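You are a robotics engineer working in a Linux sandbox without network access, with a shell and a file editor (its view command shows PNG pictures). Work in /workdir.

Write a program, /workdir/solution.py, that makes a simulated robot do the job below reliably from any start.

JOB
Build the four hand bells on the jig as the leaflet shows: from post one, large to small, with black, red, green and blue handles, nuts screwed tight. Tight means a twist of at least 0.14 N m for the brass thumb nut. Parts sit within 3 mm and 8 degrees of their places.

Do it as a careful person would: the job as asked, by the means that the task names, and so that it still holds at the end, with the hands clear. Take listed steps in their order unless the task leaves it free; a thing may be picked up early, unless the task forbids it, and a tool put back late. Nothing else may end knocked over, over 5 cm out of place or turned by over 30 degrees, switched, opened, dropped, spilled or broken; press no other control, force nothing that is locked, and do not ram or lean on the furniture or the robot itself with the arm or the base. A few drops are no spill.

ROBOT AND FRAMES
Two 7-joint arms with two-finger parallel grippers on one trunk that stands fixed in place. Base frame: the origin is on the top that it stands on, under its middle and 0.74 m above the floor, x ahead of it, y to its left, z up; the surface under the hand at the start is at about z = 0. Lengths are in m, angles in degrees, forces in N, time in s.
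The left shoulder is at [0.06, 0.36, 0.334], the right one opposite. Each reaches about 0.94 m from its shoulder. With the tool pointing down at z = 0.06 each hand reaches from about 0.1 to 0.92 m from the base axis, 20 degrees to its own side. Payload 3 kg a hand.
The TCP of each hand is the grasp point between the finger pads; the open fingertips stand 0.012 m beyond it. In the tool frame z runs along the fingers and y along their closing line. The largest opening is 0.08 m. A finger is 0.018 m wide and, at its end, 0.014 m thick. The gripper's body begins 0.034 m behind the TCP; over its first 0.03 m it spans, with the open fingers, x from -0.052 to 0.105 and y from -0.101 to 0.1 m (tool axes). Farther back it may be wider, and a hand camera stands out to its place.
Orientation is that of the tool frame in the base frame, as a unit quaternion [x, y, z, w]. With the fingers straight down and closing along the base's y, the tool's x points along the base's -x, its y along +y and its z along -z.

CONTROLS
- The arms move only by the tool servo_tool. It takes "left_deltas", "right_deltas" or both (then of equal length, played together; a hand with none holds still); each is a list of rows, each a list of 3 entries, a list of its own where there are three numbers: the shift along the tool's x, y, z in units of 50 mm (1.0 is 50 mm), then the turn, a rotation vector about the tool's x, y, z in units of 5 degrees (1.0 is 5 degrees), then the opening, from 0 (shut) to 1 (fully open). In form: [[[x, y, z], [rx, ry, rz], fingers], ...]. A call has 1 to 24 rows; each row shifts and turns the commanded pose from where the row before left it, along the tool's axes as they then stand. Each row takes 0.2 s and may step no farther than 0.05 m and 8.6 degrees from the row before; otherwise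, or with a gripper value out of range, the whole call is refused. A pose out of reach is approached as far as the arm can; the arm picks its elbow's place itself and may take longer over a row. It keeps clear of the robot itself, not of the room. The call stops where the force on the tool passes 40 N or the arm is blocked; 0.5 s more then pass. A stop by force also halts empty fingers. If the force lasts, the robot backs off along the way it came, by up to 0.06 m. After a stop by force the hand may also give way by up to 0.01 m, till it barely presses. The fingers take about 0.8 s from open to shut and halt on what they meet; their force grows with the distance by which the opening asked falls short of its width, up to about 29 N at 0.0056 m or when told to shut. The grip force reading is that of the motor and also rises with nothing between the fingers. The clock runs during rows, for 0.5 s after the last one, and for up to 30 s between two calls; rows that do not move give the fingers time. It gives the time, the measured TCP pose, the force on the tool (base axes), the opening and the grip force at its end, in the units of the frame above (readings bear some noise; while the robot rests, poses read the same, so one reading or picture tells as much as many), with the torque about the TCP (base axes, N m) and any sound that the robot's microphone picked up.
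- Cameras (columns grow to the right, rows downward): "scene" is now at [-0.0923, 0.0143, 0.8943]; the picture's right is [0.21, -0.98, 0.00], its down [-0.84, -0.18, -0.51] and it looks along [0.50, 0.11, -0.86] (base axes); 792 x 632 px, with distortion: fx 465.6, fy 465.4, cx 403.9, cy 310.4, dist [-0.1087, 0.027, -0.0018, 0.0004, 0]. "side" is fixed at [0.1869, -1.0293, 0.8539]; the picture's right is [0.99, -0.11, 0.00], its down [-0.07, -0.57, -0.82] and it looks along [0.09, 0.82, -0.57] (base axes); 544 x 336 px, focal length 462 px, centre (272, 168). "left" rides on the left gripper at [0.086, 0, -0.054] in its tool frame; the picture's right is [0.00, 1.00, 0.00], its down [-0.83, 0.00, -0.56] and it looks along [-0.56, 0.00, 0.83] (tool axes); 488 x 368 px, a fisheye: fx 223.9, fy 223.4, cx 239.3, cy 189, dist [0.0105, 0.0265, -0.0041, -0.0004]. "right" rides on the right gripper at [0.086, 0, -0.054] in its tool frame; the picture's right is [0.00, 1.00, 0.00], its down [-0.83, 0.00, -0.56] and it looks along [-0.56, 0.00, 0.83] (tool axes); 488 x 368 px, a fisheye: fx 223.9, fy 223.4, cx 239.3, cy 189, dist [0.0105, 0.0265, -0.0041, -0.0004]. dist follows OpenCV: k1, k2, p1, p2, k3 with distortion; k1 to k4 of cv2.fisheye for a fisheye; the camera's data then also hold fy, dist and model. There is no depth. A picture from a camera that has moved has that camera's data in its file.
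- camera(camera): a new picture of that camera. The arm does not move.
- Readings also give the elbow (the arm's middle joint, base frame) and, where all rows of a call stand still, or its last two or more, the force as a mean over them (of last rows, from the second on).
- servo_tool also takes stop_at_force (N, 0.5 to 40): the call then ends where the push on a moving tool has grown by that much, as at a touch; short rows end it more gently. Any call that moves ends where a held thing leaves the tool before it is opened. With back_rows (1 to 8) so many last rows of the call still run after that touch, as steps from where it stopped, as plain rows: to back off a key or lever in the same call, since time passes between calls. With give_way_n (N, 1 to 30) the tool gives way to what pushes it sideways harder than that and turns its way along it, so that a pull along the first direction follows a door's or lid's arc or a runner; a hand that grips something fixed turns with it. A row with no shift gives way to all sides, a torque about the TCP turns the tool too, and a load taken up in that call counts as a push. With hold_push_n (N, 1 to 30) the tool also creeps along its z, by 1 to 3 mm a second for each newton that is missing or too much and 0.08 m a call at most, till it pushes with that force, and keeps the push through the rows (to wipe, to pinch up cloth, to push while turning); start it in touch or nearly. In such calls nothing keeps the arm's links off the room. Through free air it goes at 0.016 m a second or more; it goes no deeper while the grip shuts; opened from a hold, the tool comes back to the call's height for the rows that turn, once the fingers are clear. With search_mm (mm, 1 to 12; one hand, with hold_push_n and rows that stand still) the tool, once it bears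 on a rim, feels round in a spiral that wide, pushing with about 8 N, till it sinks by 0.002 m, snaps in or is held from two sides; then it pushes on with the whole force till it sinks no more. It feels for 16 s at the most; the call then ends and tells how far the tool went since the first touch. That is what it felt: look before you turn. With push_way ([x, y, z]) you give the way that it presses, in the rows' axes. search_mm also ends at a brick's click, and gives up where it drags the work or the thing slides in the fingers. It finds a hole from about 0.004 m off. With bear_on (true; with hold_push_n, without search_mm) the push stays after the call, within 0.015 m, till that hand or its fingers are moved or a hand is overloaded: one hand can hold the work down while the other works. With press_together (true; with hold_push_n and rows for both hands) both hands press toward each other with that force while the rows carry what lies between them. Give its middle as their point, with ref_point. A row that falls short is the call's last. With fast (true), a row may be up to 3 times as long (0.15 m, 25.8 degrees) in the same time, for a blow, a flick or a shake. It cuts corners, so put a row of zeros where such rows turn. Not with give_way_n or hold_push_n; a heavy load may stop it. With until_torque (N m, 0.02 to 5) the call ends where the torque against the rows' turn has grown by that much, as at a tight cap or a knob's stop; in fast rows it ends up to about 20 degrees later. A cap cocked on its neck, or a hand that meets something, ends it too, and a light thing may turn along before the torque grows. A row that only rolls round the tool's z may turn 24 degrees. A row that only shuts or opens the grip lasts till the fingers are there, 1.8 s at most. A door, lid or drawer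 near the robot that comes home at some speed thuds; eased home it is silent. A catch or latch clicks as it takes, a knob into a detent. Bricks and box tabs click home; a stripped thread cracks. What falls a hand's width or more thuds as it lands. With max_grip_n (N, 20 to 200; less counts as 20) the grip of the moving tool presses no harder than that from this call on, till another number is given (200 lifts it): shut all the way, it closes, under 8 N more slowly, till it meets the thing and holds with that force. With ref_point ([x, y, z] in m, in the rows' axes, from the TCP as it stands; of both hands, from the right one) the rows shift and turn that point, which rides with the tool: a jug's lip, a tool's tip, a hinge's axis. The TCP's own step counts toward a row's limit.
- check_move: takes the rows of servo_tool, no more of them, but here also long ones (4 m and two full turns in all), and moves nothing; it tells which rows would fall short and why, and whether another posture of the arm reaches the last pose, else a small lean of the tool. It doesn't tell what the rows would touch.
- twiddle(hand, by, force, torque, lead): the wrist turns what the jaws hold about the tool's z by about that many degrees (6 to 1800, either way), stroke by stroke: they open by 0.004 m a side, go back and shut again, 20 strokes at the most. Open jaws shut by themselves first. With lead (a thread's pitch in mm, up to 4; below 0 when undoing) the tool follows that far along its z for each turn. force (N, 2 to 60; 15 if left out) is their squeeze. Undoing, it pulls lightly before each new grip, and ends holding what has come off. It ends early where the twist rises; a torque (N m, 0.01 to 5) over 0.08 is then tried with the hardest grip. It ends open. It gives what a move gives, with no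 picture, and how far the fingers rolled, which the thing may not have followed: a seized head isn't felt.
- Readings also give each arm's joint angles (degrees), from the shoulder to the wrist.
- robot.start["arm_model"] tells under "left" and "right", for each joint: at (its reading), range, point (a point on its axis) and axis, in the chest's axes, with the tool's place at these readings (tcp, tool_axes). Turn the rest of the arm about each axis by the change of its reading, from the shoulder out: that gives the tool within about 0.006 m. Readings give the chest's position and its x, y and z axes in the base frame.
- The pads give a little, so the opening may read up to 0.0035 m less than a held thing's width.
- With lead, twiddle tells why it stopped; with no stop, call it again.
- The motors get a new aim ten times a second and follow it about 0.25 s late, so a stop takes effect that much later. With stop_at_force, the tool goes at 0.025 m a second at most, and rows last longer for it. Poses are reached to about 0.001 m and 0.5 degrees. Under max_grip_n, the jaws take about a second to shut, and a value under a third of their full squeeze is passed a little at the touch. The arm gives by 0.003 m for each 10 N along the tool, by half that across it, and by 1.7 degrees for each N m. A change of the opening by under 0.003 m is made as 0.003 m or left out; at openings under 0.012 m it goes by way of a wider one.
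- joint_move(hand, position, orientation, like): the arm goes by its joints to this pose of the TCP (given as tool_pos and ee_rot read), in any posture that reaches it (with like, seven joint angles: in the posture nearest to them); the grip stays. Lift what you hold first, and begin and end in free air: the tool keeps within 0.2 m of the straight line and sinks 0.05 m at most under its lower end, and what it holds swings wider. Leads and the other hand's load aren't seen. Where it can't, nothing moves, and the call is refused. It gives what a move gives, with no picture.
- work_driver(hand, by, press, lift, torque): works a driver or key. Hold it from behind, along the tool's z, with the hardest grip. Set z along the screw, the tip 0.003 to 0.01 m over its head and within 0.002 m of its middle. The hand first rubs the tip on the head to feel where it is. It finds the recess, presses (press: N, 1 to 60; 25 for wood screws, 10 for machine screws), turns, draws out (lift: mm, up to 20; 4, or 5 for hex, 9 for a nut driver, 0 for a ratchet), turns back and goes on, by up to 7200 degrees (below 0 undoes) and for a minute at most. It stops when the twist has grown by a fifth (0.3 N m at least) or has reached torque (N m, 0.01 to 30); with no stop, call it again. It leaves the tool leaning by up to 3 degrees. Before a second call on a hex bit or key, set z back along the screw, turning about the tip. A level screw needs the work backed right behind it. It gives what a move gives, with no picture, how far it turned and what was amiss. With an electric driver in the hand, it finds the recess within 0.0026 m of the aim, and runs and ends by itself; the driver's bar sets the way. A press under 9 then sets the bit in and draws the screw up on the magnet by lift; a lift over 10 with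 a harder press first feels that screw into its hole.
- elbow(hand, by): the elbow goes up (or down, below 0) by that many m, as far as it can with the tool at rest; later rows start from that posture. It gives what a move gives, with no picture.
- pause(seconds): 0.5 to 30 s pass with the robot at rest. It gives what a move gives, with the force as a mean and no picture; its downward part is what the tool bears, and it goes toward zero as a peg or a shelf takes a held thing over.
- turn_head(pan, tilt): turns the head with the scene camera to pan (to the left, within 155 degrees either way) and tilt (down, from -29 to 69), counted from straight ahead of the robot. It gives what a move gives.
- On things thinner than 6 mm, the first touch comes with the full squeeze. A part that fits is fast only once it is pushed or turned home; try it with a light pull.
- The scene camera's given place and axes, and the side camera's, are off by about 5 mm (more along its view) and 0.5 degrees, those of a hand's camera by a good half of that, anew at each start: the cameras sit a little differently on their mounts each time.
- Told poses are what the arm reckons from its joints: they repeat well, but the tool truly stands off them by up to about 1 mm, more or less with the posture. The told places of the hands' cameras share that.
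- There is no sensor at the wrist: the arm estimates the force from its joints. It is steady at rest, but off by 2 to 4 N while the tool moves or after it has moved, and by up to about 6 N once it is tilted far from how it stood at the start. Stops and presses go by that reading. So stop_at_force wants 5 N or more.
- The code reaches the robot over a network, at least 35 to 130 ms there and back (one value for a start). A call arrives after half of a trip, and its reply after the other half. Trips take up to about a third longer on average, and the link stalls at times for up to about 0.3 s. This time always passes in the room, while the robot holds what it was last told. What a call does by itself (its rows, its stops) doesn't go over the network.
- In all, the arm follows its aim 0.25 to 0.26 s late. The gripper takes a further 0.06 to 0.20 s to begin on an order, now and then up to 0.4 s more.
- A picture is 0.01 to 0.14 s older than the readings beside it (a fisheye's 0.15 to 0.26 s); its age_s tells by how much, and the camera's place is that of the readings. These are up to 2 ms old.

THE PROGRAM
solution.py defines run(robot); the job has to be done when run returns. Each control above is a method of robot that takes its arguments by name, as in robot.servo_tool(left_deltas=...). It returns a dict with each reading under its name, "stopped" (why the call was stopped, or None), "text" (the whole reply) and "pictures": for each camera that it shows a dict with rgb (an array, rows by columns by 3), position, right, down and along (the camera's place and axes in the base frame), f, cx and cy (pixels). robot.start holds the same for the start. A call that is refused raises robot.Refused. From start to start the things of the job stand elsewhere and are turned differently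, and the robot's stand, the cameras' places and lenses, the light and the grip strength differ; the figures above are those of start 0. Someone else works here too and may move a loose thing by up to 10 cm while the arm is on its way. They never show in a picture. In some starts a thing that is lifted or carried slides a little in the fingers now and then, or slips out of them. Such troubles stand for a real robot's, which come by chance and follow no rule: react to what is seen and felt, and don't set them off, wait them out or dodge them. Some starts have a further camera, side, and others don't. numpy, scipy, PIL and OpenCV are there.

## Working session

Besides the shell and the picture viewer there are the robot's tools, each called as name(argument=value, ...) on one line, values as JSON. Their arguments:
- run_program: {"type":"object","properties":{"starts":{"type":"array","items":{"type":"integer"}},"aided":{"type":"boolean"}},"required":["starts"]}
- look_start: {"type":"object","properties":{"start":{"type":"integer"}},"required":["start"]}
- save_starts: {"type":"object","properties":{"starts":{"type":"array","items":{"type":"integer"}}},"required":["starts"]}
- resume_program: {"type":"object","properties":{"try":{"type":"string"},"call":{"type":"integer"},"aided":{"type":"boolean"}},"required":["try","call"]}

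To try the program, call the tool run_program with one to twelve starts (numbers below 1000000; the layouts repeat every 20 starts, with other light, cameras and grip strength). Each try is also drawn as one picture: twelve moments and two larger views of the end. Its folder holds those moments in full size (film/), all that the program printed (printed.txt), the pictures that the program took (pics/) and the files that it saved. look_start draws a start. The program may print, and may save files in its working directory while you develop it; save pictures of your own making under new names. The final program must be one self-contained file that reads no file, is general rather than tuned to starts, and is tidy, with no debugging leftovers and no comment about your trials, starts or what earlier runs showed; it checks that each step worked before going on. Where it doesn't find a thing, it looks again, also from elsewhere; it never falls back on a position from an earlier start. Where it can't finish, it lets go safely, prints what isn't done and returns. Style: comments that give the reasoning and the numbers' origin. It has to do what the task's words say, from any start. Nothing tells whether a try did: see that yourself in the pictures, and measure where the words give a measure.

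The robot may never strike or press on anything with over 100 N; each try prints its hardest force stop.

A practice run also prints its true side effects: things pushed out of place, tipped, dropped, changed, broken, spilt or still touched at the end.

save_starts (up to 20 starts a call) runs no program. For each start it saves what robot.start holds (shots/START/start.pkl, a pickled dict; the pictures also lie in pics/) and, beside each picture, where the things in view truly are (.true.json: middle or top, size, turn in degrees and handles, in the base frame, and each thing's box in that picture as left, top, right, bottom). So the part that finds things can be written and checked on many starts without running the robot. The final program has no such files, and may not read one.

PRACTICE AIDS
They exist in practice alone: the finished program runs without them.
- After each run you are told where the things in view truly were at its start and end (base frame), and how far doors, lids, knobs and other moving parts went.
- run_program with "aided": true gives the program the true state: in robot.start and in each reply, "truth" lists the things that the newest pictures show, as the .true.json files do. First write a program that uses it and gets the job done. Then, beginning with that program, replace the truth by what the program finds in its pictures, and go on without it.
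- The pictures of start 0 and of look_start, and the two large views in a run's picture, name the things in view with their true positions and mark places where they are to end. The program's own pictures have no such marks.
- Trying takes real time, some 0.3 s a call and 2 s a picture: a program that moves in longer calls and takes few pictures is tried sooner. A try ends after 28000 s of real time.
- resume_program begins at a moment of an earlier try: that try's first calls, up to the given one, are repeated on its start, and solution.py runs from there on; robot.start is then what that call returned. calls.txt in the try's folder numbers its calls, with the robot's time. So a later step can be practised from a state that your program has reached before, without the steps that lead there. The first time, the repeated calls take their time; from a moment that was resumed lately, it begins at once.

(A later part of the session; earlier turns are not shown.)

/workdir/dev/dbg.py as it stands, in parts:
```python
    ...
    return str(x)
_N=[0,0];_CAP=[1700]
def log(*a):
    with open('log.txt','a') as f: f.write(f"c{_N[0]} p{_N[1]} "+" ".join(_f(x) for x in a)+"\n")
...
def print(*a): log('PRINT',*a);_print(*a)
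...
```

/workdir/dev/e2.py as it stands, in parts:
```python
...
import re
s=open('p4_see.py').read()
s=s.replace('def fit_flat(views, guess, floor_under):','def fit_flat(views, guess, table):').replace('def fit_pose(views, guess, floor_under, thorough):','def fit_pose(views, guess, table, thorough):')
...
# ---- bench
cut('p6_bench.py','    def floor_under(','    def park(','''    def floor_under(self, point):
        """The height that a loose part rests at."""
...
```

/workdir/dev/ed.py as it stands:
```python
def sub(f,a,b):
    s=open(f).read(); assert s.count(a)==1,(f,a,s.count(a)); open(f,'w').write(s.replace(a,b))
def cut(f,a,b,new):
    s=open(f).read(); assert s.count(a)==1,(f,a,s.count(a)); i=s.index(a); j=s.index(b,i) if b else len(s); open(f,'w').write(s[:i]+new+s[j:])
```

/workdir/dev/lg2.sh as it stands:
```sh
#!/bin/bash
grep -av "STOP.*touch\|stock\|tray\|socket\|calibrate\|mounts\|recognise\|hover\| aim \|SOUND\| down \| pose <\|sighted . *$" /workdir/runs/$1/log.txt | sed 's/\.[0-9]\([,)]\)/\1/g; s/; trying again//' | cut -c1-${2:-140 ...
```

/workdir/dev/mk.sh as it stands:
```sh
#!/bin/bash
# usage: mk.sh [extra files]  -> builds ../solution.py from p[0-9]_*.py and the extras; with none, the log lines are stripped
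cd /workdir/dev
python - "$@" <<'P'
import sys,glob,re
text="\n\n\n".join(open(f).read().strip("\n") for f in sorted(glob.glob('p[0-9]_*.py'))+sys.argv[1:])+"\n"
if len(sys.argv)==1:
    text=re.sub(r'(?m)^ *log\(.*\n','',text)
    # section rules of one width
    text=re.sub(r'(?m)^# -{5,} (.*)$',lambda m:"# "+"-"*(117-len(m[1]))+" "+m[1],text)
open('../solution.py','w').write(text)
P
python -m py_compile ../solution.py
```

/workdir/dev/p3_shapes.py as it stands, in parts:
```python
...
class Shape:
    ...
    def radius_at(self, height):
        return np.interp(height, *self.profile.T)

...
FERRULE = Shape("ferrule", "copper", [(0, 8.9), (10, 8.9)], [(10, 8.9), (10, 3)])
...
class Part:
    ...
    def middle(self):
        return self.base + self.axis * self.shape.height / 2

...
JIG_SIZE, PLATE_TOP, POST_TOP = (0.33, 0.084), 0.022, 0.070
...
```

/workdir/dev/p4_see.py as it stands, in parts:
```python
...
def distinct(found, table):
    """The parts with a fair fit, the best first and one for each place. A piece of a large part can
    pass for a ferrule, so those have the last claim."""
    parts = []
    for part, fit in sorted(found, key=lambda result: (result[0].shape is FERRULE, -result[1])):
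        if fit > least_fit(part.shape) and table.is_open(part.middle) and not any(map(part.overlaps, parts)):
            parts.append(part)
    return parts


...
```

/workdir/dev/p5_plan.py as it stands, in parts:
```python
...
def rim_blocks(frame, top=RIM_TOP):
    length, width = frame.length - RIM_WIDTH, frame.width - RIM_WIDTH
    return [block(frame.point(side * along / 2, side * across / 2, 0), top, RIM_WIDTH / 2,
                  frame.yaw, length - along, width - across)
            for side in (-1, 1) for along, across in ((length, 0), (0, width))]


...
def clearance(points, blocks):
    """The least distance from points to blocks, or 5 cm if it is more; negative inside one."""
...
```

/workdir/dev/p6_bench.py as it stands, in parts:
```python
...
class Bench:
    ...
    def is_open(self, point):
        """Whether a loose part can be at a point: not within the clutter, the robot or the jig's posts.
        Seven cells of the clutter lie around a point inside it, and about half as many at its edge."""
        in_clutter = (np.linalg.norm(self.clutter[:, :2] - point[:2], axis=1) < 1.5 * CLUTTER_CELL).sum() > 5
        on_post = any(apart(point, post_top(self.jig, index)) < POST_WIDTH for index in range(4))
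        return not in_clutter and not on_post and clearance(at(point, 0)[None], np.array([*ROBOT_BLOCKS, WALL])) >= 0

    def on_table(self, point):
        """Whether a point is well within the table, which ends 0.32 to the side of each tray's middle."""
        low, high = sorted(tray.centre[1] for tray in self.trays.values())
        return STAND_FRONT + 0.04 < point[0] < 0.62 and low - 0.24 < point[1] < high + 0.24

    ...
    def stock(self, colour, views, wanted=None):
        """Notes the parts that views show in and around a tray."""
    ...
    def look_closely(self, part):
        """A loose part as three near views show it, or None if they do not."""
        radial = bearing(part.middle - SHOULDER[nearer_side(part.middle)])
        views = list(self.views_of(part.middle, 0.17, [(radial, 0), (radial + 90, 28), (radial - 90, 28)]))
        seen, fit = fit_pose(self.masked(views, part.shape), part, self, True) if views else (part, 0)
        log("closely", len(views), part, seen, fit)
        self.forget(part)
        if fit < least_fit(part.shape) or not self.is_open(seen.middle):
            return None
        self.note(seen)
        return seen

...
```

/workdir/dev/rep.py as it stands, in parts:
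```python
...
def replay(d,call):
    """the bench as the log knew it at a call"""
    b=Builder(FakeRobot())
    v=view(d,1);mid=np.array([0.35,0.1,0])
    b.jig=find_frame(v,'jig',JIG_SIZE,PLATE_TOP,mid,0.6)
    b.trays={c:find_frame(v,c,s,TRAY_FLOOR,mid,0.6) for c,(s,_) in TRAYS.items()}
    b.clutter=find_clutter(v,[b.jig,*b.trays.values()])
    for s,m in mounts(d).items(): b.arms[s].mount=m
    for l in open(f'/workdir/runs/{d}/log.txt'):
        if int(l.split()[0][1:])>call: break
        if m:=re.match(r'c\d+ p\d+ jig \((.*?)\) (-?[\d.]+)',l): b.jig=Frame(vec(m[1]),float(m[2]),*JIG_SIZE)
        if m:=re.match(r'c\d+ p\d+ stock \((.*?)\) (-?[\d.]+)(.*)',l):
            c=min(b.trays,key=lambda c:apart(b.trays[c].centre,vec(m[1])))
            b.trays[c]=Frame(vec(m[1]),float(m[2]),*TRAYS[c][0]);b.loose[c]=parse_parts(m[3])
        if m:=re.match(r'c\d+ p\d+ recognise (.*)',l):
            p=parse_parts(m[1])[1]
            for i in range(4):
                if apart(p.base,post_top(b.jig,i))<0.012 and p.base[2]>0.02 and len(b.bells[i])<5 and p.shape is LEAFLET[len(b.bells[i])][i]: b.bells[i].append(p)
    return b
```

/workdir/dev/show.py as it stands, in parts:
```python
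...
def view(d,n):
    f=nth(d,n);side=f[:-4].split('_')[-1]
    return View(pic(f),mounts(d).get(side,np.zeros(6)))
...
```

```bash
cd /workdir/dev; sed -i 's/_CAP=\[1700\]/_CAP=[1900]/' dbg.py; timeout 300 python mc.py nut 6 | tail; python - <<'E'
from rep import *
exec(open('dbg.py').read().split('_N=')[0])
for d,c,ns in (('034_start34',407,(65,66)),('034_start22',196,None)):
    b=replay(d,c)
    if ns is None:
        l=[l for l in open(f'/workdir/runs/{d}/log.txt') if 'sighted 0 largest' in l][0]; n=int(l.split()[1][1:]); ns=(n-1,n); col='felt'; b=replay(d,int(l.split()[0][1:]))
    else: col='card'
    old=b.loose[col]; b.stock(col,[view(d,n) for n in ns],FERRULE)
    print(*map(_f,old));print(*map(_f,b.loose[col]))
E
./mk.sh dbg.py; rm -f log.txt
```

```text
13 none nut@(283.0,-346.1,10.3)ax-41/90
nut {'flat': 10, 'rights': 7, 'none': 1}
nut@(259.0,-44.0,6.0) nut@(259.0,-96.5,6.0) green handle@(394.0,-201.0,6.0) red handle@(204.0,-29.5,0.0) nut@(243.7,-158.0,16.4)ax134/90 nut@(229.8,-257.8,10.4)ax20/90 blue handle@(448.0,-94.5,0.0) black handle@(418.5,-58.5,6.0) black handle@(227.5,19.4,8.7)ax-178/88 black handle@(249.9,19.3,8.7)ax-176/88 ferrule@(397.4,-116.8,6.0) ferrule@(319.3,-171.5,6.0)
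nut@(259.0,-44.0,6.0) nut@(259.0,-96.5,6.0) green handle@(394.0,-201.0,6.0) red handle@(204.0,-29.5,0.0) nut@(243.7,-158.0,16.4)ax134/90 nut@(229.8,-257.8,10.4)ax20/90 blue handle@(448.0,-94.5,0.0) black handle@(418.5,-58.5,6.0) black handle@(227.5,19.4,8.7)ax-178/88 black handle@(249.9,19.3,8.7)ax-176/88 ferrule@(397.4,-116.8,6.0) ferrule@(319.3,-171.5,6.0)
small cup@(370.6,531.8,6.0) largest cup@(349.8,447.1,6.0) large cup@(284.0,552.5,6.0) smallest cup@(232.0,439.5,6.0)
small cup@(370.6,531.8,6.0) largest cup@(349.8,447.1,6.0) large cup@(284.0,552.5,6.0) smallest cup@(232.0,439.5,6.0)
```

```bash
cd /workdir/dev; python - <<'E'
from ed import *
sub('p6_bench.py','''    def on_table(self''','''    def admits(self, part):
        """Whether a loose part can be where it seems to be. The jig's shaded side looks like a black handle."""
        off_jig = clearance(part.middle[None], np.array(rim_blocks(self.jig, PLATE_TOP)))
        return self.is_open(part.middle) and off_jig > 0.6 * part.shape.radius_at(part.shape.height / 2)

    def on_table(self''')
sub('p6_bench.py','or not self.is_open(seen.middle):','or not self.admits(seen):')
sub('p4_see.py','table.is_open(part.middle) and not any','table.admits(part) and not any')
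E
python - <<'E'
from rep import *
exec(open('dbg.py').read().split('_N=')[0])
b=replay('034_start34',407); b.stock('card',[view('034_start34',n) for n in (65,66)],FERRULE); print(*map(_f,b.loose['card']))
E
./mk.sh dbg.py
```

```text
nut@(259.0,-44.0,6.0) nut@(259.0,-96.5,6.0) green handle@(394.0,-201.0,6.0) red handle@(204.0,-29.5,0.0) nut@(243.7,-158.0,16.4)ax134/90 nut@(229.8,-257.8,10.4)ax20/90 blue handle@(448.0,-94.5,0.0) black handle@(418.5,-58.5,6.0) ferrule@(397.4,-116.8,6.0) ferrule@(319.3,-171.5,6.0)
```

run_program(starts=[23,24,25,26,28], aided=true)

```text
start 23: the program ran to its end; ended at 2112 s after 987 calls; force stops 0; side effects: none; picture: runs/035_start23/film.png
truly, at the start (base frame, m): hand bell jig middle [0.273, 0.18, 0.035], turned -91.0 degrees; clapper rod middle [0.43, 0.57, 0.078], turned -90.0 degrees; bell cup middle [0.35, 0.447, 0.031], turned 90.0 degrees; copper ferrule middle [0.328, -0.02, 0.011], turned -103.0 degrees; black bell handle middle [0.42, -0.151, 0.032], turned -176.0 degrees; clapper rod middle [0.43, 0.52, 0.078], turned -90.0 degrees; bell cup middle [0.269, 0.552, 0.029], turned 140.0 degrees; copper ferrule middle [0.344, -0.055, 0.011], turned -126.0 degrees; red bell handle middle [0.252, -0.18, 0.032], turned -140.0 degrees; clapper rod middle [0.43, 0.47, 0.078], turned -90.0 degrees; bell cup middle [0.35, 0.543, 0.027], turned 90.0 degrees; copper ferrule middle [0.358, -0.115, 0.011], turned -74.0 degrees; green bell handle middle [0.381, -0.223, 0.032], turned -17.0 degrees; clapper rod middle [0.43, 0.42, 0.078], turned -90.0 degrees; bell cup middle [0.238, 0.467, 0.025], turned 85.0 degrees; copper ferrule middle [0.248, -0.144, 0.011], turned -177.0 degrees
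truly, at the end (base frame, m): hand bell jig middle [0.273, 0.18, 0.035], turned -91.0 degrees; clapper rod middle [0.272, 0.063, 0.102], turned -94.0 degrees; bell cup middle [0.275, 0.297, 0.05], turned 161.0 degrees; copper ferrule middle [0.272, 0.063, 0.08], turned -51.0 degrees; black bell handle middle [0.275, 0.298, 0.111], turned 6.0 degrees; clapper rod middle [0.272, 0.141, 0.102], turned -6.0 degrees; bell cup middle [0.273, 0.22, 0.053], turned -32.0 degrees; copper ferrule middle [0.275, 0.297, 0.08], turned -6.0 degrees; red bell handle middle [0.274, 0.22, 0.111], turned -154.0 degrees; clapper rod middle [0.273, 0.219, 0.102], turned -5.0 degrees; bell cup middle [0.272, 0.14, 0.054], turned -118.0 degrees; copper ferrule middle [0.274, 0.219, 0.08], turned 147.0 degrees; green bell handle middle [0.271, 0.141, 0.111], turned 144.0 degrees; clapper rod middle [0.274, 0.297, 0.102], turned -6.0 degrees; bell cup middle [0.272, 0.063, 0.056], turned 46.0 degrees; copper ferrule middle [0.272, 0.141, 0.08], turned 159.0 degrees
All four bells are built and their nuts are tight.

start 24: the program ran to its end; ended at 2157 s after 974 calls; force stops 0; side effects: none; picture: runs/035_start24/film.png
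truly, at the start (base frame, m): hand bell jig middle [0.295, 0.19, 0.035], turned -90.0 degrees; clapper rod middle [0.43, 0.57, 0.078], turned -90.0 degrees; bell cup middle [0.35, 0.447, 0.031], turned 90.0 degrees; copper ferrule middle [0.366, 0.018, 0.005], turned -54.0 degrees; black bell handle middle [0.376, -0.191, 0.032], turned -101.0 degrees; clapper rod middle [0.43, 0.52, 0.078], turned -90.0 degrees; bell cup middle [0.247, 0.544, 0.029], turned 8.0 degrees; copper ferrule middle [0.328, -0.064, 0.011], turned 30.0 degrees; red bell handle middle [0.395, -0.044, 0.032], turned 90.0 degrees; clapper rod middle [0.43, 0.47, 0.078], turned -90.0 degrees; bell cup middle [0.35, 0.543, 0.027], turned 90.0 degrees; copper ferrule middle [0.305, -0.213, 0.011], turned -37.0 degrees; green bell handle middle [0.205, -0.122, 0.026], turned 0.0 degrees; clapper rod middle [0.43, 0.42, 0.078], turned -90.0 degrees; bell cup middle [0.252, 0.459, 0.025], turned -53.0 degrees; copper ferrule middle [0.205, -0.002, 0.005], turned -116.0 degrees
truly, at the end (base frame, m): hand bell jig middle [0.295, 0.19, 0.035], turned -90.0 degrees; clapper rod middle [0.295, 0.073, 0.102], turned -95.0 degrees; bell cup middle [0.296, 0.307, 0.05], turned 32.0 degrees; copper ferrule middle [0.295, 0.229, 0.08], turned -136.0 degrees; black bell handle middle [0.294, 0.307, 0.111], turned -159.0 degrees; clapper rod middle [0.295, 0.151, 0.102], turned -4.0 degrees; bell cup middle [0.296, 0.229, 0.052], turned -111.0 degrees; copper ferrule middle [0.296, 0.072, 0.08], turned 149.0 degrees; red bell handle middle [0.295, 0.229, 0.111], turned 23.0 degrees; clapper rod middle [0.295, 0.229, 0.102], turned -5.0 degrees; bell cup middle [0.294, 0.151, 0.054], turned -117.0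 degrees; copper ferrule middle [0.294, 0.307, 0.08], turned -49.0 degrees; green bell handle middle [0.294, 0.15, 0.111], turned -122.0 degrees; clapper rod middle [0.295, 0.307, 0.102], turned -5.0 degrees; bell cup middle [0.295, 0.073, 0.056], turned -128.0 degrees; copper ferrule middle [0.296, 0.151, 0.08], turned -96.0 degrees
All four bells are built and their nuts are tight.

start 25: the program ran to its end; ended at 2386 s after 1117 calls; force stops 2, the hardest at 49 N; side effects: none; picture: runs/035_start25/film.png
truly, at the start (base frame, m): hand bell jig middle [0.295, 0.19, 0.035], turned -90.0 degrees; clapper rod middle [0.426, 0.579, 0.078], turned -88.0 degrees; bell cup middle [0.351, 0.453, 0.031], turned 92.0 degrees; copper ferrule middle [0.328, -0.057, 0.011], turned 126.0 degrees; black bell handle middle [0.395, -0.148, 0.032], turned 90.0 degrees; clapper rod middle [0.428, 0.529, 0.078], turned -88.0 degrees; bell cup middle [0.257, 0.545, 0.029], turned 92.0 degrees; copper ferrule middle [0.325, -0.096, 0.011], turned 90.0 degrees; red bell handle middle [0.421, -0.201, 0.032], turned 95.0 degrees; clapper rod middle [0.43, 0.479, 0.078], turned -88.0 degrees; bell cup middle [0.36, 0.545, 0.027], turned 108.0 degrees; copper ferrule middle [0.356, -0.144, 0.011], turned 111.0 degrees; green bell handle middle [0.207, -0.247, 0.026], turned -80.0 degrees; clapper rod middle [0.432, 0.429, 0.078], turned -88.0 degrees; bell cup middle [0.25, 0.42, 0.025], turned 125.0 degrees; copper ferrule middle [0.28, -0.153, 0.011], turned 37.0 degrees
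truly, at the end (base frame, m): hand bell jig middle [0.295, 0.19, 0.035], turned -90.0 degrees; clapper rod middle [0.295, 0.073, 0.102], turned -93.0 degrees; bell cup middle [0.295, 0.308, 0.05], turned 150.0 degrees; copper ferrule middle [0.295, 0.229, 0.08], turned 63.0 degrees; black bell handle middle [0.296, 0.307, 0.111], turned -173.0 degrees; clapper rod middle [0.295, 0.151, 0.102], turned -95.0 degrees; bell cup middle [0.295, 0.23, 0.052], turned -4.0 degrees; copper ferrule middle [0.295, 0.152, 0.08], turned 175.0 degrees; red bell handle middle [0.294, 0.23, 0.111], turned 130.0 degrees; clapper rod middle [0.295, 0.229, 0.102], turned -5.0 degrees; bell cup middle [0.295, 0.151, 0.054], turned -122.0 degrees; copper ferrule middle [0.294, 0.307, 0.08], turned -42.0 degrees; green bell handle middle [0.295, 0.152, 0.111], turned -132.0 degrees; clapper rod middle [0.295, 0.307, 0.102], turned -5.0 degrees; bell cup middle [0.295, 0.073, 0.056], turned -100.0 degrees; copper ferrule middle [0.294, 0.073, 0.08], turned 160.0 degrees
Setback: the right arm was stopped: stopped in row 2 (right hand): the force on the tool passed its limit at 49 N (the readings are from after the stop); the commanded pose is now the measured one
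Setback: a finger met something beside the nut
Setback: the right arm fell short of [ 0.286 -0.043  0.022]
Setback: a finger met something beside the nut
Setback: the right arm was stopped: stopped in row 2 (right hand): the force on the tool passed its limit at 40 N (the readings are from after the stop); the commanded pose is now the measured one
All four bells are built and their nuts are tight.

start 26: the program ran to its end; ended at 2277 s after 1032 calls; force stops 0; side effects: none; picture: runs/035_start26/film.png
truly, at the start (base frame, m): hand bell jig middle [0.247, 0.184, 0.035], turned -114.0 degrees; clapper rod middle [0.43, 0.57, 0.078], turned -90.0 degrees; bell cup middle [0.35, 0.447, 0.031], turned 90.0 degrees; copper ferrule middle [0.306, -0.055, 0.011], turned 18.0 degrees; black bell handle middle [0.377, -0.199, 0.032], turned -46.0 degrees; clapper rod middle [0.43, 0.52, 0.078], turned -90.0 degrees; bell cup middle [0.26, 0.543, 0.029], turned 90.0 degrees; copper ferrule middle [0.325, -0.096, 0.011], turned 90.0 degrees; red bell handle middle [0.4, -0.085, 0.032], turned -85.0 degrees; clapper rod middle [0.43, 0.47, 0.078], turned -90.0 degrees; bell cup middle [0.373, 0.547, 0.027], turned 110.0 degrees; copper ferrule middle [0.301, -0.135, 0.011], turned -144.0 degrees; green bell handle middle [0.426, 0.007, 0.026], turned 54.0 degrees; clapper rod middle [0.43, 0.42, 0.078], turned -90.0 degrees; bell cup middle [0.251, 0.473, 0.025], turned 9.0 degrees; copper ferrule middle [0.204, -0.023, 0.005], turned -53.0 degrees
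truly, at the end (base frame, m): hand bell jig middle [0.247, 0.184, 0.035], turned -114.0 degrees; clapper rod middle [0.2, 0.077, 0.102], turned -118.0 degrees; bell cup middle [0.294, 0.292, 0.05], turned 11.0 degrees; copper ferrule middle [0.262, 0.22, 0.08], turned 129.0 degrees; black bell handle middle [0.295, 0.291, 0.111], turned 91.0 degrees; clapper rod middle [0.231, 0.148, 0.102], turned -29.0 degrees; bell cup middle [0.263, 0.219, 0.052], turned 55.0 degrees; copper ferrule middle [0.294, 0.291, 0.08], turned -123.0 degrees; red bell handle middle [0.262, 0.22, 0.111], turned -20.0 degrees; clapper rod middle [0.263, 0.22, 0.102], turned -29.0 degrees; bell cup middle [0.231, 0.148, 0.054], turned -103.0 degrees; copper ferrule middle [0.232, 0.148, 0.08], turned 149.0 degrees; green bell handle middle [0.231, 0.148, 0.111], turned -63.0 degrees; clapper rod middle [0.294, 0.291, 0.102], turned -27.0 degrees; bell cup middle [0.201, 0.077, 0.056], turned -75.0 degrees; copper ferrule middle [0.2, 0.076, 0.08], turned -7.0 degrees
All four bells are built and their nuts are tight.

start 28: the program ran to its end; ended at 2245 s after 1066 calls; force stops 0; side effects: none; picture: runs/035_start28/film.png
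truly, at the start (base frame, m): hand bell jig middle [0.233, 0.096, 0.035], turned 105.0 degrees; clapper rod middle [0.43, 0.47, 0.078], turned -90.0 degrees; bell cup middle [0.35, 0.347, 0.031], turned 90.0 degrees; copper ferrule middle [0.359, -0.081, 0.005], turned 36.0 degrees; black bell handle middle [0.41, -0.276, 0.032], turned -23.0 degrees; clapper rod middle [0.43, 0.42, 0.078], turned -90.0 degrees; bell cup middle [0.26, 0.443, 0.029], turned 90.0 degrees; copper ferrule middle [0.338, -0.197, 0.011], turned 23.0 degrees; red bell handle middle [0.25, -0.288, 0.032], turned -12.0 degrees; clapper rod middle [0.43, 0.37, 0.078], turned -90.0 degrees; bell cup middle [0.35, 0.443, 0.027], turned 90.0 degrees; copper ferrule middle [0.204, -0.278, 0.005], turned 113.0 degrees; green bell handle middle [0.359, -0.351, 0.026], turned 133.0 degrees; clapper rod middle [0.43, 0.32, 0.078], turned -90.0 degrees; bell cup middle [0.252, 0.364, 0.025], turned -46.0 degrees; copper ferrule middle [0.358, -0.258, 0.011], turned -14.0 degrees
truly, at the end (base frame, m): hand bell jig middle [0.233, 0.096, 0.035], turned 105.0 degrees; clapper rod middle [0.203, 0.209, 0.102], turned -170.0 degrees; bell cup middle [0.263, -0.017, 0.05], turned -52.0 degrees; copper ferrule middle [0.262, -0.017, 0.08], turned 169.0 degrees; black bell handle middle [0.263, -0.017, 0.111], turned -12.0 degrees; clapper rod middle [0.223, 0.133, 0.102], turned -75.0 degrees; bell cup middle [0.243, 0.059, 0.052], turned -54.0 degrees; copper ferrule middle [0.243, 0.058, 0.08], turned -130.0 degrees; red bell handle middle [0.243, 0.058, 0.111], turned 56.0 degrees; clapper rod middle [0.243, 0.058, 0.102], turned -80.0 degrees; bell cup middle [0.224, 0.133, 0.055], turned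 4.0 degrees; copper ferrule middle [0.203, 0.209, 0.08], turned 40.0 degrees; green bell handle middle [0.223, 0.132, 0.111], turned -166.0 degrees; clapper rod middle [0.263, -0.017, 0.102], turned 10.0 degrees; bell cup middle [0.202, 0.209, 0.056], turned -44.0 degrees; copper ferrule middle [0.223, 0.133, 0.08], turned -157.0 degrees
Setback: the right arm cannot reach [0.224 0.133 0.222]
Setback: the right arm cannot reach [0.224 0.133 0.222]
Setback: the right arm cannot reach [0.224 0.133 0.222]
Setback: the right arm cannot reach [0.224 0.133 0.222]
Not done: the nut of bell 3 is not tight
```

```bash
cd /workdir/dev; ./lg2.sh 035_start25 150 | grep -av "twiddle [0-9]\|peck 0 0 0" | grep -a -B5 -A1 "PRINT Setback" | cut -c1-135; ./lg2.sh 035_start28 150 | grep -a -B3 -A1 "PRINT Setback" | head -12
```

```text
c633 p97 STOP twiddle the twist at the wrist rose to the torque asked for
c644 p99 sighted 0 nut@(289,-49,16)ax118/90 nut@(358,-268,10)ax174/90 nut@(380,-213,16)ax92/90
c656 p102 closely 3 nut@(289,-49,16)ax118/90 nut@(289,-48,16)ax118/90 0.6073
c656 p102 chosen nut@(289,-48,16)ax118/90 <r (286,-42,22) y118 p35 o8 m211>
c662 p102 STOP servo_tool stopped in row 2 (right hand): the force on the tool passed its limit 
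c662 p102 PRINT Setback: the right arm was stopped: stopped in row 2 (right hand): the force on the tool passed its limit at 49 N (the 
c671 p104 sighted 0 nut@(289,-49,16)ax118/90 nut@(380,-212,16)ax92/90 nut@(358,-268,10)ax174/90
--
c753 p115 gap nut@(340,-104,6) 0.0204 <r (340,-104,19) y0 p0 o12 m117>
c776 p118 STOP twiddle the twist at the wrist rose to the torque asked for
c787 p120 sighted 0 nut@(288,-49,16)ax118/90 nut@(358,-268,10)ax174/90
c808 p123 closely 3 nut@(358,-268,10)ax174/90 nut@(357,-268,10)ax174/90 0.5209
c808 p123 chosen nut@(357,-268,10)ax174/90 <l (349,-267,16) y354 p-22 o7 m199>
c815 p123 PRINT Setback: a finger met something beside the nut
c831 p125 sighted 0 nut@(288,-48,16)ax118/90 nut@(358,-268,10)ax172/90
c843 p128 closely 3 nut@(288,-48,16)ax118/90 nut@(289,-48,16)ax118/90 0.6073
c843 p128 chosen nut@(289,-48,16)ax118/90 <r (286,-42,22) y118 p35 o8 m151>
c850 p128 PRINT Setback: the right arm fell short of [ 0.286 -0.043  0.022]
c859 p130 sighted 0 nut@(288,-48,16)ax118/90 nut@(358,-268,10)ax172/90
--
c920 p136 gap nut@(339,-155,6) 0.0195 <r (339,-155,21) y0 p15 o12 m111>
c941 p139 STOP twiddle the twist at the wrist rose to the torque asked for
c952 p141 sighted 0 nut@(288,-49,16)ax118/90
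c964 p144 closely 3 nut@(288,-49,16)ax118/90 nut@(289,-48,16)ax118/90 0.6033
c964 p144 chosen nut@(289,-48,16)ax118/90 <r (286,-42,22) y118 p35 o8 m91>
c971 p144 PRINT Setback: a finger met something beside the nut
c980 p146 sighted 0 nut@(288,-49,16)ax118/90
c992 p149 closely 3 nut@(288,-49,16)ax118/90 nut@(289,-48,16)ax118/90 0.6078
c992 p149 chosen nut@(289,-48,16)ax118/90 <r (286,-42,22) y118 p35 o8 m31>
c998 p149 STOP servo_tool stopped in row 2 (right hand): the force on the tool passed its limit 
c998 p149 PRINT Setback: the right arm was stopped: stopped in row 2 (right hand): the force on the tool passed its limit at 40 N (the 
c1007 p151 sighted 0 nut@(288,-49,16)ax118/90
c849 p124 chosen nut@(350,-192,6) <r (350,-192,21) y0 p15 o12 m111>
c858 p125 gap nut@(349,-191,6) 0.0200 <r (349,-191,21) y0 p15 o12 m111>
c867 p126 peck 0 0 0 (0,0,-5) 0.0200
c871 p127 PRINT Setback: the right arm cannot reach [0.224 0.133 0.222]
c872 p127 PRINT Setback: the right arm cannot reach [0.224 0.133 0.222]
c872 p127 PRINT Setback: the right arm cannot reach [0.224 0.133 0.222]
c872 p127 PRINT Setback: the right arm cannot reach [0.224 0.133 0.222]
c879 p129 sighted 0 nut@(257,-324,16)ax-180/90
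```

```bash
cd /workdir/dev; wc -l p*.py; cat p1_core.py
```

```text
   385 p1_core.py
    82 p2_fit.py
   180 p3_shapes.py
   430 p4_see.py
   160 p5_plan.py
   252 p6_bench.py
   240 p7_fit.py
   266 p8_right.py
   169 p9_job.py
  2164 total
"""Builds four hand bells on their jig: rods, cups, ferrules, handles and nuts, as the leaflet shows.

The head's camera finds the jig and the two trays; the hands' cameras find the parts, by laying the
outlines of their known shapes on the pictures. Each part is looked at again just before it is
taken, felt onto its post or rod, and seen in its place before the next one is fetched. Parts that
lie on their side or have fallen are stood up first. Poses of a hand are chosen by merit: points for
reach, for room and for handiness, of which only the differences count.

Lengths are in metres and angles in degrees, in the base frame unless a comment says otherwise.
The sizes of parts, fixtures and hands were measured in the cameras' pictures.
"""
import math
import time
from contextlib import contextmanager, suppress
from dataclasses import dataclass, replace
from functools import cache, cached_property
from itertools import product
from operator import itemgetter

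import cv2
import numpy as np
from scipy import ndimage
from scipy.optimize import least_squares, linear_sum_assignment
from scipy.spatial.transform import Rotation

MM = 0.001
UP = np.array([0.0, 0.0, 1.0])


class Trouble(Exception):
    """A step did not work out; the caller looks again and retries, or gives the step up."""


class Short(Trouble):
    """An arm did not get to where it was sent."""


class Missing(Trouble):
    """A search of the whole table found no part that a hand can take."""


@contextmanager
def noting_failure(failures, thing):
    """Adds a thing to a list if the steps inside run into trouble."""
    try:
        yield
    except Trouble:
        failures.append(thing)
        raise


# ---------------------------------------------------------------------------------- geometry

def unit(v):
    return v / np.linalg.norm(v, axis=-1, keepdims=True)


def heading(yaw):
    """The level unit vector at this angle from the base's x."""
    return np.array([math.cos(math.radians(yaw)), math.sin(math.radians(yaw)), 0.0])


def bearing(v):
    return math.degrees(math.atan2(v[1], v[0]))


def wrap(angle, period=360.0):
    return (angle + period / 2) % period - period / 2


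def at(point, z):
    return np.array([point[0], point[1], z])


def apart(a, b):
    """Distance as seen from above."""
    return math.hypot(a[0] - b[0], a[1] - b[1])


def hand_axes(yaw, pitch=0.0):
    """Tool axes (columns). At pitch 0 the fingers point down and the hand's camera faces `yaw`;
    a positive pitch turns the hand about its closing line so that the camera rises."""
    return Rotation.from_euler("yz", [pitch, yaw], degrees=True).as_matrix() @ np.diag([-1.0, 1.0, -1.0])


# -------------------------------------------------------------------------------- kinematics

# Link lengths and joint ranges as robot.start["arm_model"] lays them out.
UPPER_ARM, FOREARM, KNEE, WRIST_OFFSET, HAND_LENGTH = 0.316, 0.384, 0.0825, 0.088, 0.207
SHOULDER = {"left": np.array([0.06, 0.36, 0.334]), "right": np.array([0.06, -0.36, 0.334])}
# The fourth joint is kept above 45: the arm is straight, and can pull no more, at 27.
JOINT_LOW = np.array([-164, -99, -164, 45, -164, -33, -209])
JOINT_HIGH = np.array([164, 99, 164, 174, 164, 179, 119])


def angle_about(a, b, axis):
    return np.degrees(np.arctan2((np.cross(a, b) * axis).sum(-1), (a * b).sum(-1)))


def postures(side, point, axes):
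    """Joint angles (rows) that reach a tool pose. The last joint is swept; it fixes the wrist's
    centre, the triangle shoulder-elbow-wrist gives the elbow, and the joint axes give the rest."""
    mirror = 1 if side == "right" else -1
    q7 = np.tile(np.arange(JOINT_LOW[6], JOINT_HIGH[6], 3.0), 2)
    branch = np.repeat([1, -1], len(q7) // 2)
    roll = np.radians(q7 * mirror)[:, None]
    offset = -np.cos(roll) * axes[:, 0] + np.sin(roll) * axes[:, 1]
    axis6 = np.cross(offset, axes[:, 2])
    span = point - HAND_LENGTH * axes[:, 2] - WRIST_OFFSET * offset - SHOULDER[side]
    length, along = np.linalg.norm(span, axis=1), unit(span)
    upper, fore = math.hypot(UPPER_ARM, KNEE), math.hypot(FOREARM, KNEE)
    with np.errstate(invalid="ignore", divide="ignore"):
        inner = np.arccos((upper ** 2 + fore ** 2 - length ** 2) / (2 * upper * fore))
        q4 = np.pi - inner + math.atan2(KNEE, UPPER_ARM) + math.atan2(KNEE, FOREARM)
        slant = np.arcsin(upper * np.sin(inner) / length) + math.atan2(KNEE, FOREARM)
        share = (along * axis6).sum(1)
        across = unit(axis6 - share[:, None] * along)
        cosine = -share / np.sqrt(1 - share ** 2) / np.tan(slant)
        sine = branch * np.sqrt(1 - cosine ** 2)
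    swing = cosine[:, None] * across + sine[:, None] * np.cross(along, across)
    axis5 = np.cos(slant)[:, None] * along + np.sin(slant)[:, None] * swing
    axis4 = np.cross(along, swing)
    axis3 = np.cos(slant - q4)[:, None] * along + np.sin(slant - q4)[:, None] * swing
    q5, q6 = angle_about(axis4, axis6, axis5), angle_about(axis5, axes[:, 2], axis6)
    found = []
    for lean in (1, -1):
        q1 = np.arctan2(lean * axis3[:, 1], lean * axis3[:, 0])
        q2 = lean * np.arccos(np.clip(axis3[:, 2], -1, 1))
        q3 = angle_about(np.c_[-np.sin(q1), np.cos(q1), 0 * q1], axis4, axis3)
        found.append(np.c_[mirror * np.degrees(q1), np.degrees(q2), mirror * q3, np.degrees(q4), mirror * q5, q6, q7])
    found = np.vstack(found)
    return found[np.isfinite(found).all(1)]


def best_posture(side, point, axes):
    """The easiest elbow-up posture for a pose and its ease (higher is better), or (None, -inf)."""
    q = postures(side, point, axes)
    # A degree of the elbow's range is worth more travel of the hand than one of any other joint.
    room = (np.minimum(q - JOINT_LOW, JOINT_HIGH - q) * [1, 1, 1, 2.5, 1, 1, 1]).min(1)
    usable = (room > 8) & (abs(q[:, 2]) < 60) & (abs(q[:, 4]) < 75)
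    if not usable.any():
        return None, -math.inf
    ease = np.where(usable, np.minimum(room, 40) - 0.25 * abs(q[:, 2]) - 0.1 * abs(q[:, 4]), -math.inf)
    return q[ease.argmax()], ease.max()


# ------------------------------------------------------------------------------------ cameras

CAMERA_IN_TOOL = np.array([0.086, 0.0, -0.054])
CAMERA_AXES = np.array([[0, 1, 0], [-0.826, 0, -0.5636], [-0.5636, 0, 0.826]])  # right, down, along


class View:
    """A picture with its camera. `mount` corrects the told camera pose: a shift and a rotation
    vector (radians), both in the camera's own axes."""

    def __init__(self, picture, mount=np.zeros(6)):
        self.picture, self.mount = picture, mount
        self.rgb = np.asarray(picture["rgb"], np.float32)
        told = Rotation.from_matrix([picture["right"], picture["down"], picture["along"]]).as_matrix()
        self.axes = Rotation.from_rotvec(mount[3:]).as_matrix().T @ told
        self.eye = np.asarray(picture["position"], float) + mount[:3] @ told
        self.focal = np.array([picture["f"], picture.get("fy", picture["f"])])
        self.centre = np.array([picture["cx"], picture["cy"]])
        self.dist = np.asarray(picture.get("dist", np.zeros(5)), float)
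        self.fisheye = picture.get("model") == "fisheye"
        self.likenesses = {}

    def pixels(self, points):
        """Picture coordinates of points (any array with 3 in its last axis)."""
        c = (np.asarray(points) - self.eye) @ self.axes.T
        k = self.dist
        if self.fisheye:
            radius = np.hypot(c[..., 0], c[..., 1]) + 1e-12
            angle = np.arctan2(radius, c[..., 2])
            a2 = angle * angle
            scale = angle * (1 + a2 * (k[0] + a2 * (k[1] + a2 * (k[2] + a2 * k[3])))) / radius
            flat = c[..., :2] * scale[..., None]
        else:
            x, y = (np.clip(c[..., i] / np.maximum(c[..., 2], 1e-6), -2, 2) for i in (0, 1))
            r2 = x * x + y * y
            scale = 1 + r2 * (k[0] + r2 * (k[1] + r2 * k[4]))
            flat = np.stack([x * scale + 2 * k[2] * x * y + k[3] * (r2 + 2 * x * x),
                             y * scale + 2 * k[3] * x * y + k[2] * (r2 + 2 * y * y)], -1)
        return flat * self.focal + self.centre

    def sample(self, image, points):
        """Values of a picture-sized image at 3D points; 0 outside the picture."""
        uv = self.pixels(points).astype(np.float32)
        rows = uv.reshape(-1, uv.shape[-2], 2)
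        values = cv2.remap(image, rows[..., 0], rows[..., 1], cv2.INTER_LINEAR)
        return values.reshape(uv.shape[:-1] + image.shape[2:])

    @cached_property
    def clear(self):
        """1 where the picture shows the room: for a hand, inside the lens's circle and off the gripper."""
        rows, columns = np.indices(self.rgb.shape[:2])
        across, down = (columns - self.centre[0]) / self.focal[0], (rows - self.centre[1]) / self.focal[1]
        if not self.fisheye:
            return np.ones(rows.shape, np.float32)
        return ((np.hypot(across, down) < 1.03) & (down < np.where(abs(across) < 0.28, 0.52, 0.19))).astype(np.float32)

    @cached_property
    def tint(self):
        """Log red/green, log blue/green and log brightness, each relative to the table's wood.
        The wood is taken from the warmer of the bright pixels, which undoes the camera's cast."""
        logs = np.log(cv2.GaussianBlur(self.rgb, (0, 0), 0.7) + 8)
        tint = np.dstack([logs[..., 0] - logs[..., 1], logs[..., 2] - logs[..., 1], logs.mean(2)])
        pixels = tint[::2, ::2][self.clear[::2, ::2] > 0]
        pixels = pixels[pixels[:, 2] > np.quantile(pixels[:, 2], 0.45)]
        warmth = pixels[:, 0] - pixels[:, 1]
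        low, high = np.quantile(warmth, [0.7, 0.92])
        return tint - np.median(pixels[(warmth >= low) & (warmth <= high)], 0)

    @cached_property
    def slopes(self):
        """Change of each colour per pixel along the rows and columns, relative to the light there."""
        light = cv2.GaussianBlur(self.rgb.mean(2), (0, 0), 6)[..., None] + 15
        smooth = cv2.GaussianBlur(self.rgb, (0, 0), 0.7)
        return [cv2.Scharr(smooth, -1, *order) / 32 / light for order in ((1, 0), (0, 1))]


# --------------------------------------------------------------------------------------- arms

FULL_OPENING = 0.08
# At this height a held rod's clapper passes over the finished bells (0.17), and the wrist, which
# ends 0.29 behind the TCP, passes under the wall shelf and its lamp (0.63).
TRAVEL_Z = 0.27
TRAVEL_X = 0.5  # a swing stays this near, clear of the leaflet's top and of the wall
STILL = [0.0, 0.0, 0.0]


class Arm:
    """One arm. Rows of servo_tool add up on the commanded pose, so that pose is kept here as
    `point` and `axes`; `reached` is what the arm tells."""

    def __init__(self, robot, side):
        self.robot, self.side = robot, side
        self.reply = robot.start
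        self.opening = self.reading("finger_gap")
        self.mount = np.zeros(6)
        self.parked = False
        self.take_stock()

    def reading(self, name):
        return self.reply[f"{self.side}_{name}"]

    @property
    def reached(self):
        return np.array(self.reading("tool_pos"), float)

    def take_stock(self):
        self.point, self.axes = self.reached, Rotation.from_quat(self.reading("ee_rot")).as_matrix()

    def rows_to(self, point, axes, step):
        """Equal rows from the commanded pose to a new one (a row may turn 8.6 degrees at most)."""
        turn = Rotation.from_matrix(self.axes.T @ axes).as_rotvec()
        count = math.ceil(max(1, np.linalg.norm(point - self.point) / step, np.degrees(np.linalg.norm(turn)) / 8))
        grip = min(1.0, self.opening / FULL_OPENING)
        rows = []
        for i in range(count):
            frame = self.axes @ Rotation.from_rotvec(turn * i / count).as_matrix()
            shift = frame.T @ (point - self.point) / count
            rows.append([(shift / 0.05).tolist(), (np.degrees(turn / count) / 5).tolist(), grip])
        return rows

    def play(self, rows, **options):
        self.reply = self.robot.servo_tool(**{f"{self.side}_deltas": rows}, **options)
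        return self.reply["stopped"]

    def glide(self, point=None, axes=None, step=0.04, **options):
        """Moves the tool along a straight line. Returns whether a stop cut the move short."""
        point = self.point if point is None else np.asarray(point, float)
        axes = self.axes if axes is None else axes
        rows = self.rows_to(point, axes, step)
        stopped = any(self.play(rows[first:first + 24], **options) for first in range(0, len(rows), 24))
        if stopped:
            # The commanded pose stays on the line, about where the tool has come to.
            way = point - self.point
            point = self.point + way * ((self.reached - self.point) @ way) / (way @ way + 1e-12)
        self.take_stock()
        if np.linalg.norm(self.point - point) < 4 * MM and np.abs(self.axes - axes).max() < 0.03:
            self.point, self.axes = point, axes
        elif not stopped:
            raise Short(f"the {self.side} arm fell short of {np.round(point, 3)}")
        return stopped

    def move(self, point=None, axes=None):
        """A move that should meet nothing."""
        if self.glide(point, axes):
            raise Trouble(f"the {self.side} arm was stopped: {self.reply['stopped']}")

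    def shove(self, shift, **options):
        """A short move in contact, after which the hand need not be where it was sent."""
        self.play(self.rows_to(self.point + shift, self.axes, 4 * MM), **options)
        self.take_stock()

    def centre_on(self, point, axes):
        """Goes to a point, then takes out what friction has left of the sideways error."""
        self.move(point, axes)
        miss = at(point - self.reached, 0)
        if np.linalg.norm(miss) > 0.4 * MM:
            self.move(self.point + miss)

    def lower_to(self, z, step=5 * MM):
        """Goes down gently. Returns whether the hand got there before it met something. The force
        reading is off by up to 4 N on the move, so a touch has to be twice that."""
        return not self.glide(at(self.point, z), step=step, stop_at_force=8)

    def set_fingers(self, opening):
        self.opening = opening
        self.play([[STILL, STILL, min(1.0, opening / FULL_OPENING)]])

    def squeeze(self, width):
        """Shuts the fingers on something about `width` wide, and returns the gap. They come in by
        steps, since a blow from one finger can shoot a round part out sideways. Under 0.012 they
        cannot be stepped."""
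        steps = np.arange(self.opening - 4 * MM, max(width - 3 * MM, 0.012), -4 * MM)
        self.opening = 0
        self.play([[STILL, STILL, float(opening / FULL_OPENING)] for opening in (*steps, 0)])
        return self.reading("finger_gap")

    def pose_at(self, angles):
        """The tool's point and axes at these joint angles."""
        model = self.robot.start["arm_model"][self.side]
        point, axes = np.array(model["tcp"]), np.transpose(model["tool_axes"])
        for pivot, axis, turn in reversed(list(zip(model["point"], model["axis"], angles - model["at"]))):
            rotation = Rotation.from_rotvec(np.radians(turn) * np.array(axis)).as_matrix()
            point, axes = pivot + rotation @ (point - pivot), rotation @ axes
        return point + self.robot.start["chest position"], axes

    def swing(self, point, axes, posture):
        """One move by the joints. Returns False if the robot refuses it."""
        try:
            self.reply = self.robot.joint_move(hand=self.side, position=point.tolist(), like=posture.tolist(),
                                               orientation=Rotation.from_matrix(axes).as_quat().tolist())
        except self.robot.Refused:
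            return False
        self.point, self.axes = point, axes
        if self.reply["stopped"]:
            self.take_stock()
            raise Trouble(f"the {self.side} arm was stopped: {self.reply['stopped']}")
        return True

    def rise(self):
        """Goes up to the travel height. Near a shoulder, or far from its own, the arm may not get so
        high; it then draws toward the middle of its reach."""
        middle = np.array([TRAVEL_X, SHOULDER[self.side][1] / 2, 0])
        for step in (0, 0.06, 0.06, 0.06):
            with suppress(Short):
                if abs(self.point[2] - TRAVEL_Z) > MM:
                    self.move(at(self.point + step * heading(bearing(middle - self.point)), TRAVEL_Z))
                return
        raise Short(f"the {self.side} arm cannot rise")

    def go(self, point, axes):
        """Goes to a pose by way of the travel height, in the best posture for it. A long move by the
        joints bulges up and outward, so it is cut into short ones whose ends are drawn back in."""
        high = at(point, TRAVEL_Z)
        posture = best_posture(self.side, high, axes)[0]
        if posture is None:
            raise Short(f"the {self.side} arm cannot reach {np.round(point, 3)}")
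        self.rise()
        for pieces in (1, 3):
            first = np.array(self.reading("joint angles"))
            count = pieces * math.ceil((abs(posture - first) / [45, 25, 45, 25, 45, 30, 360]).max())
            for angles in np.linspace(first, posture, count + 1)[1:-1]:
                (x, y, _), between = self.pose_at(angles)
                self.swing(np.array([min(x, TRAVEL_X), y, TRAVEL_Z]), between, angles)
            if self.swing(high, axes, posture):
                return self.move(point)
        raise Short(f"the {self.side} arm finds no way to {np.round(point, 3)}")

    def look(self):
        # A fisheye's picture is up to 0.26 s old, so the arm has to have been at rest that long.
        time.sleep(0.4)
        return View(self.robot.camera(camera=self.side)["pictures"][self.side], self.mount)


def viewpoint(target, distance, yaw, lean, pitch):
    """Tool pose that puts the hand's camera `distance` from a target, seeing it toward `yaw`
    at `lean` from straight down."""
    axes = hand_axes(yaw, pitch)
    sight = math.sin(math.radians(lean)) * heading(yaw) - math.cos(math.radians(lean)) * UP
    return target - distance * sight - axes @ CAMERA_IN_TOOL, axes
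```

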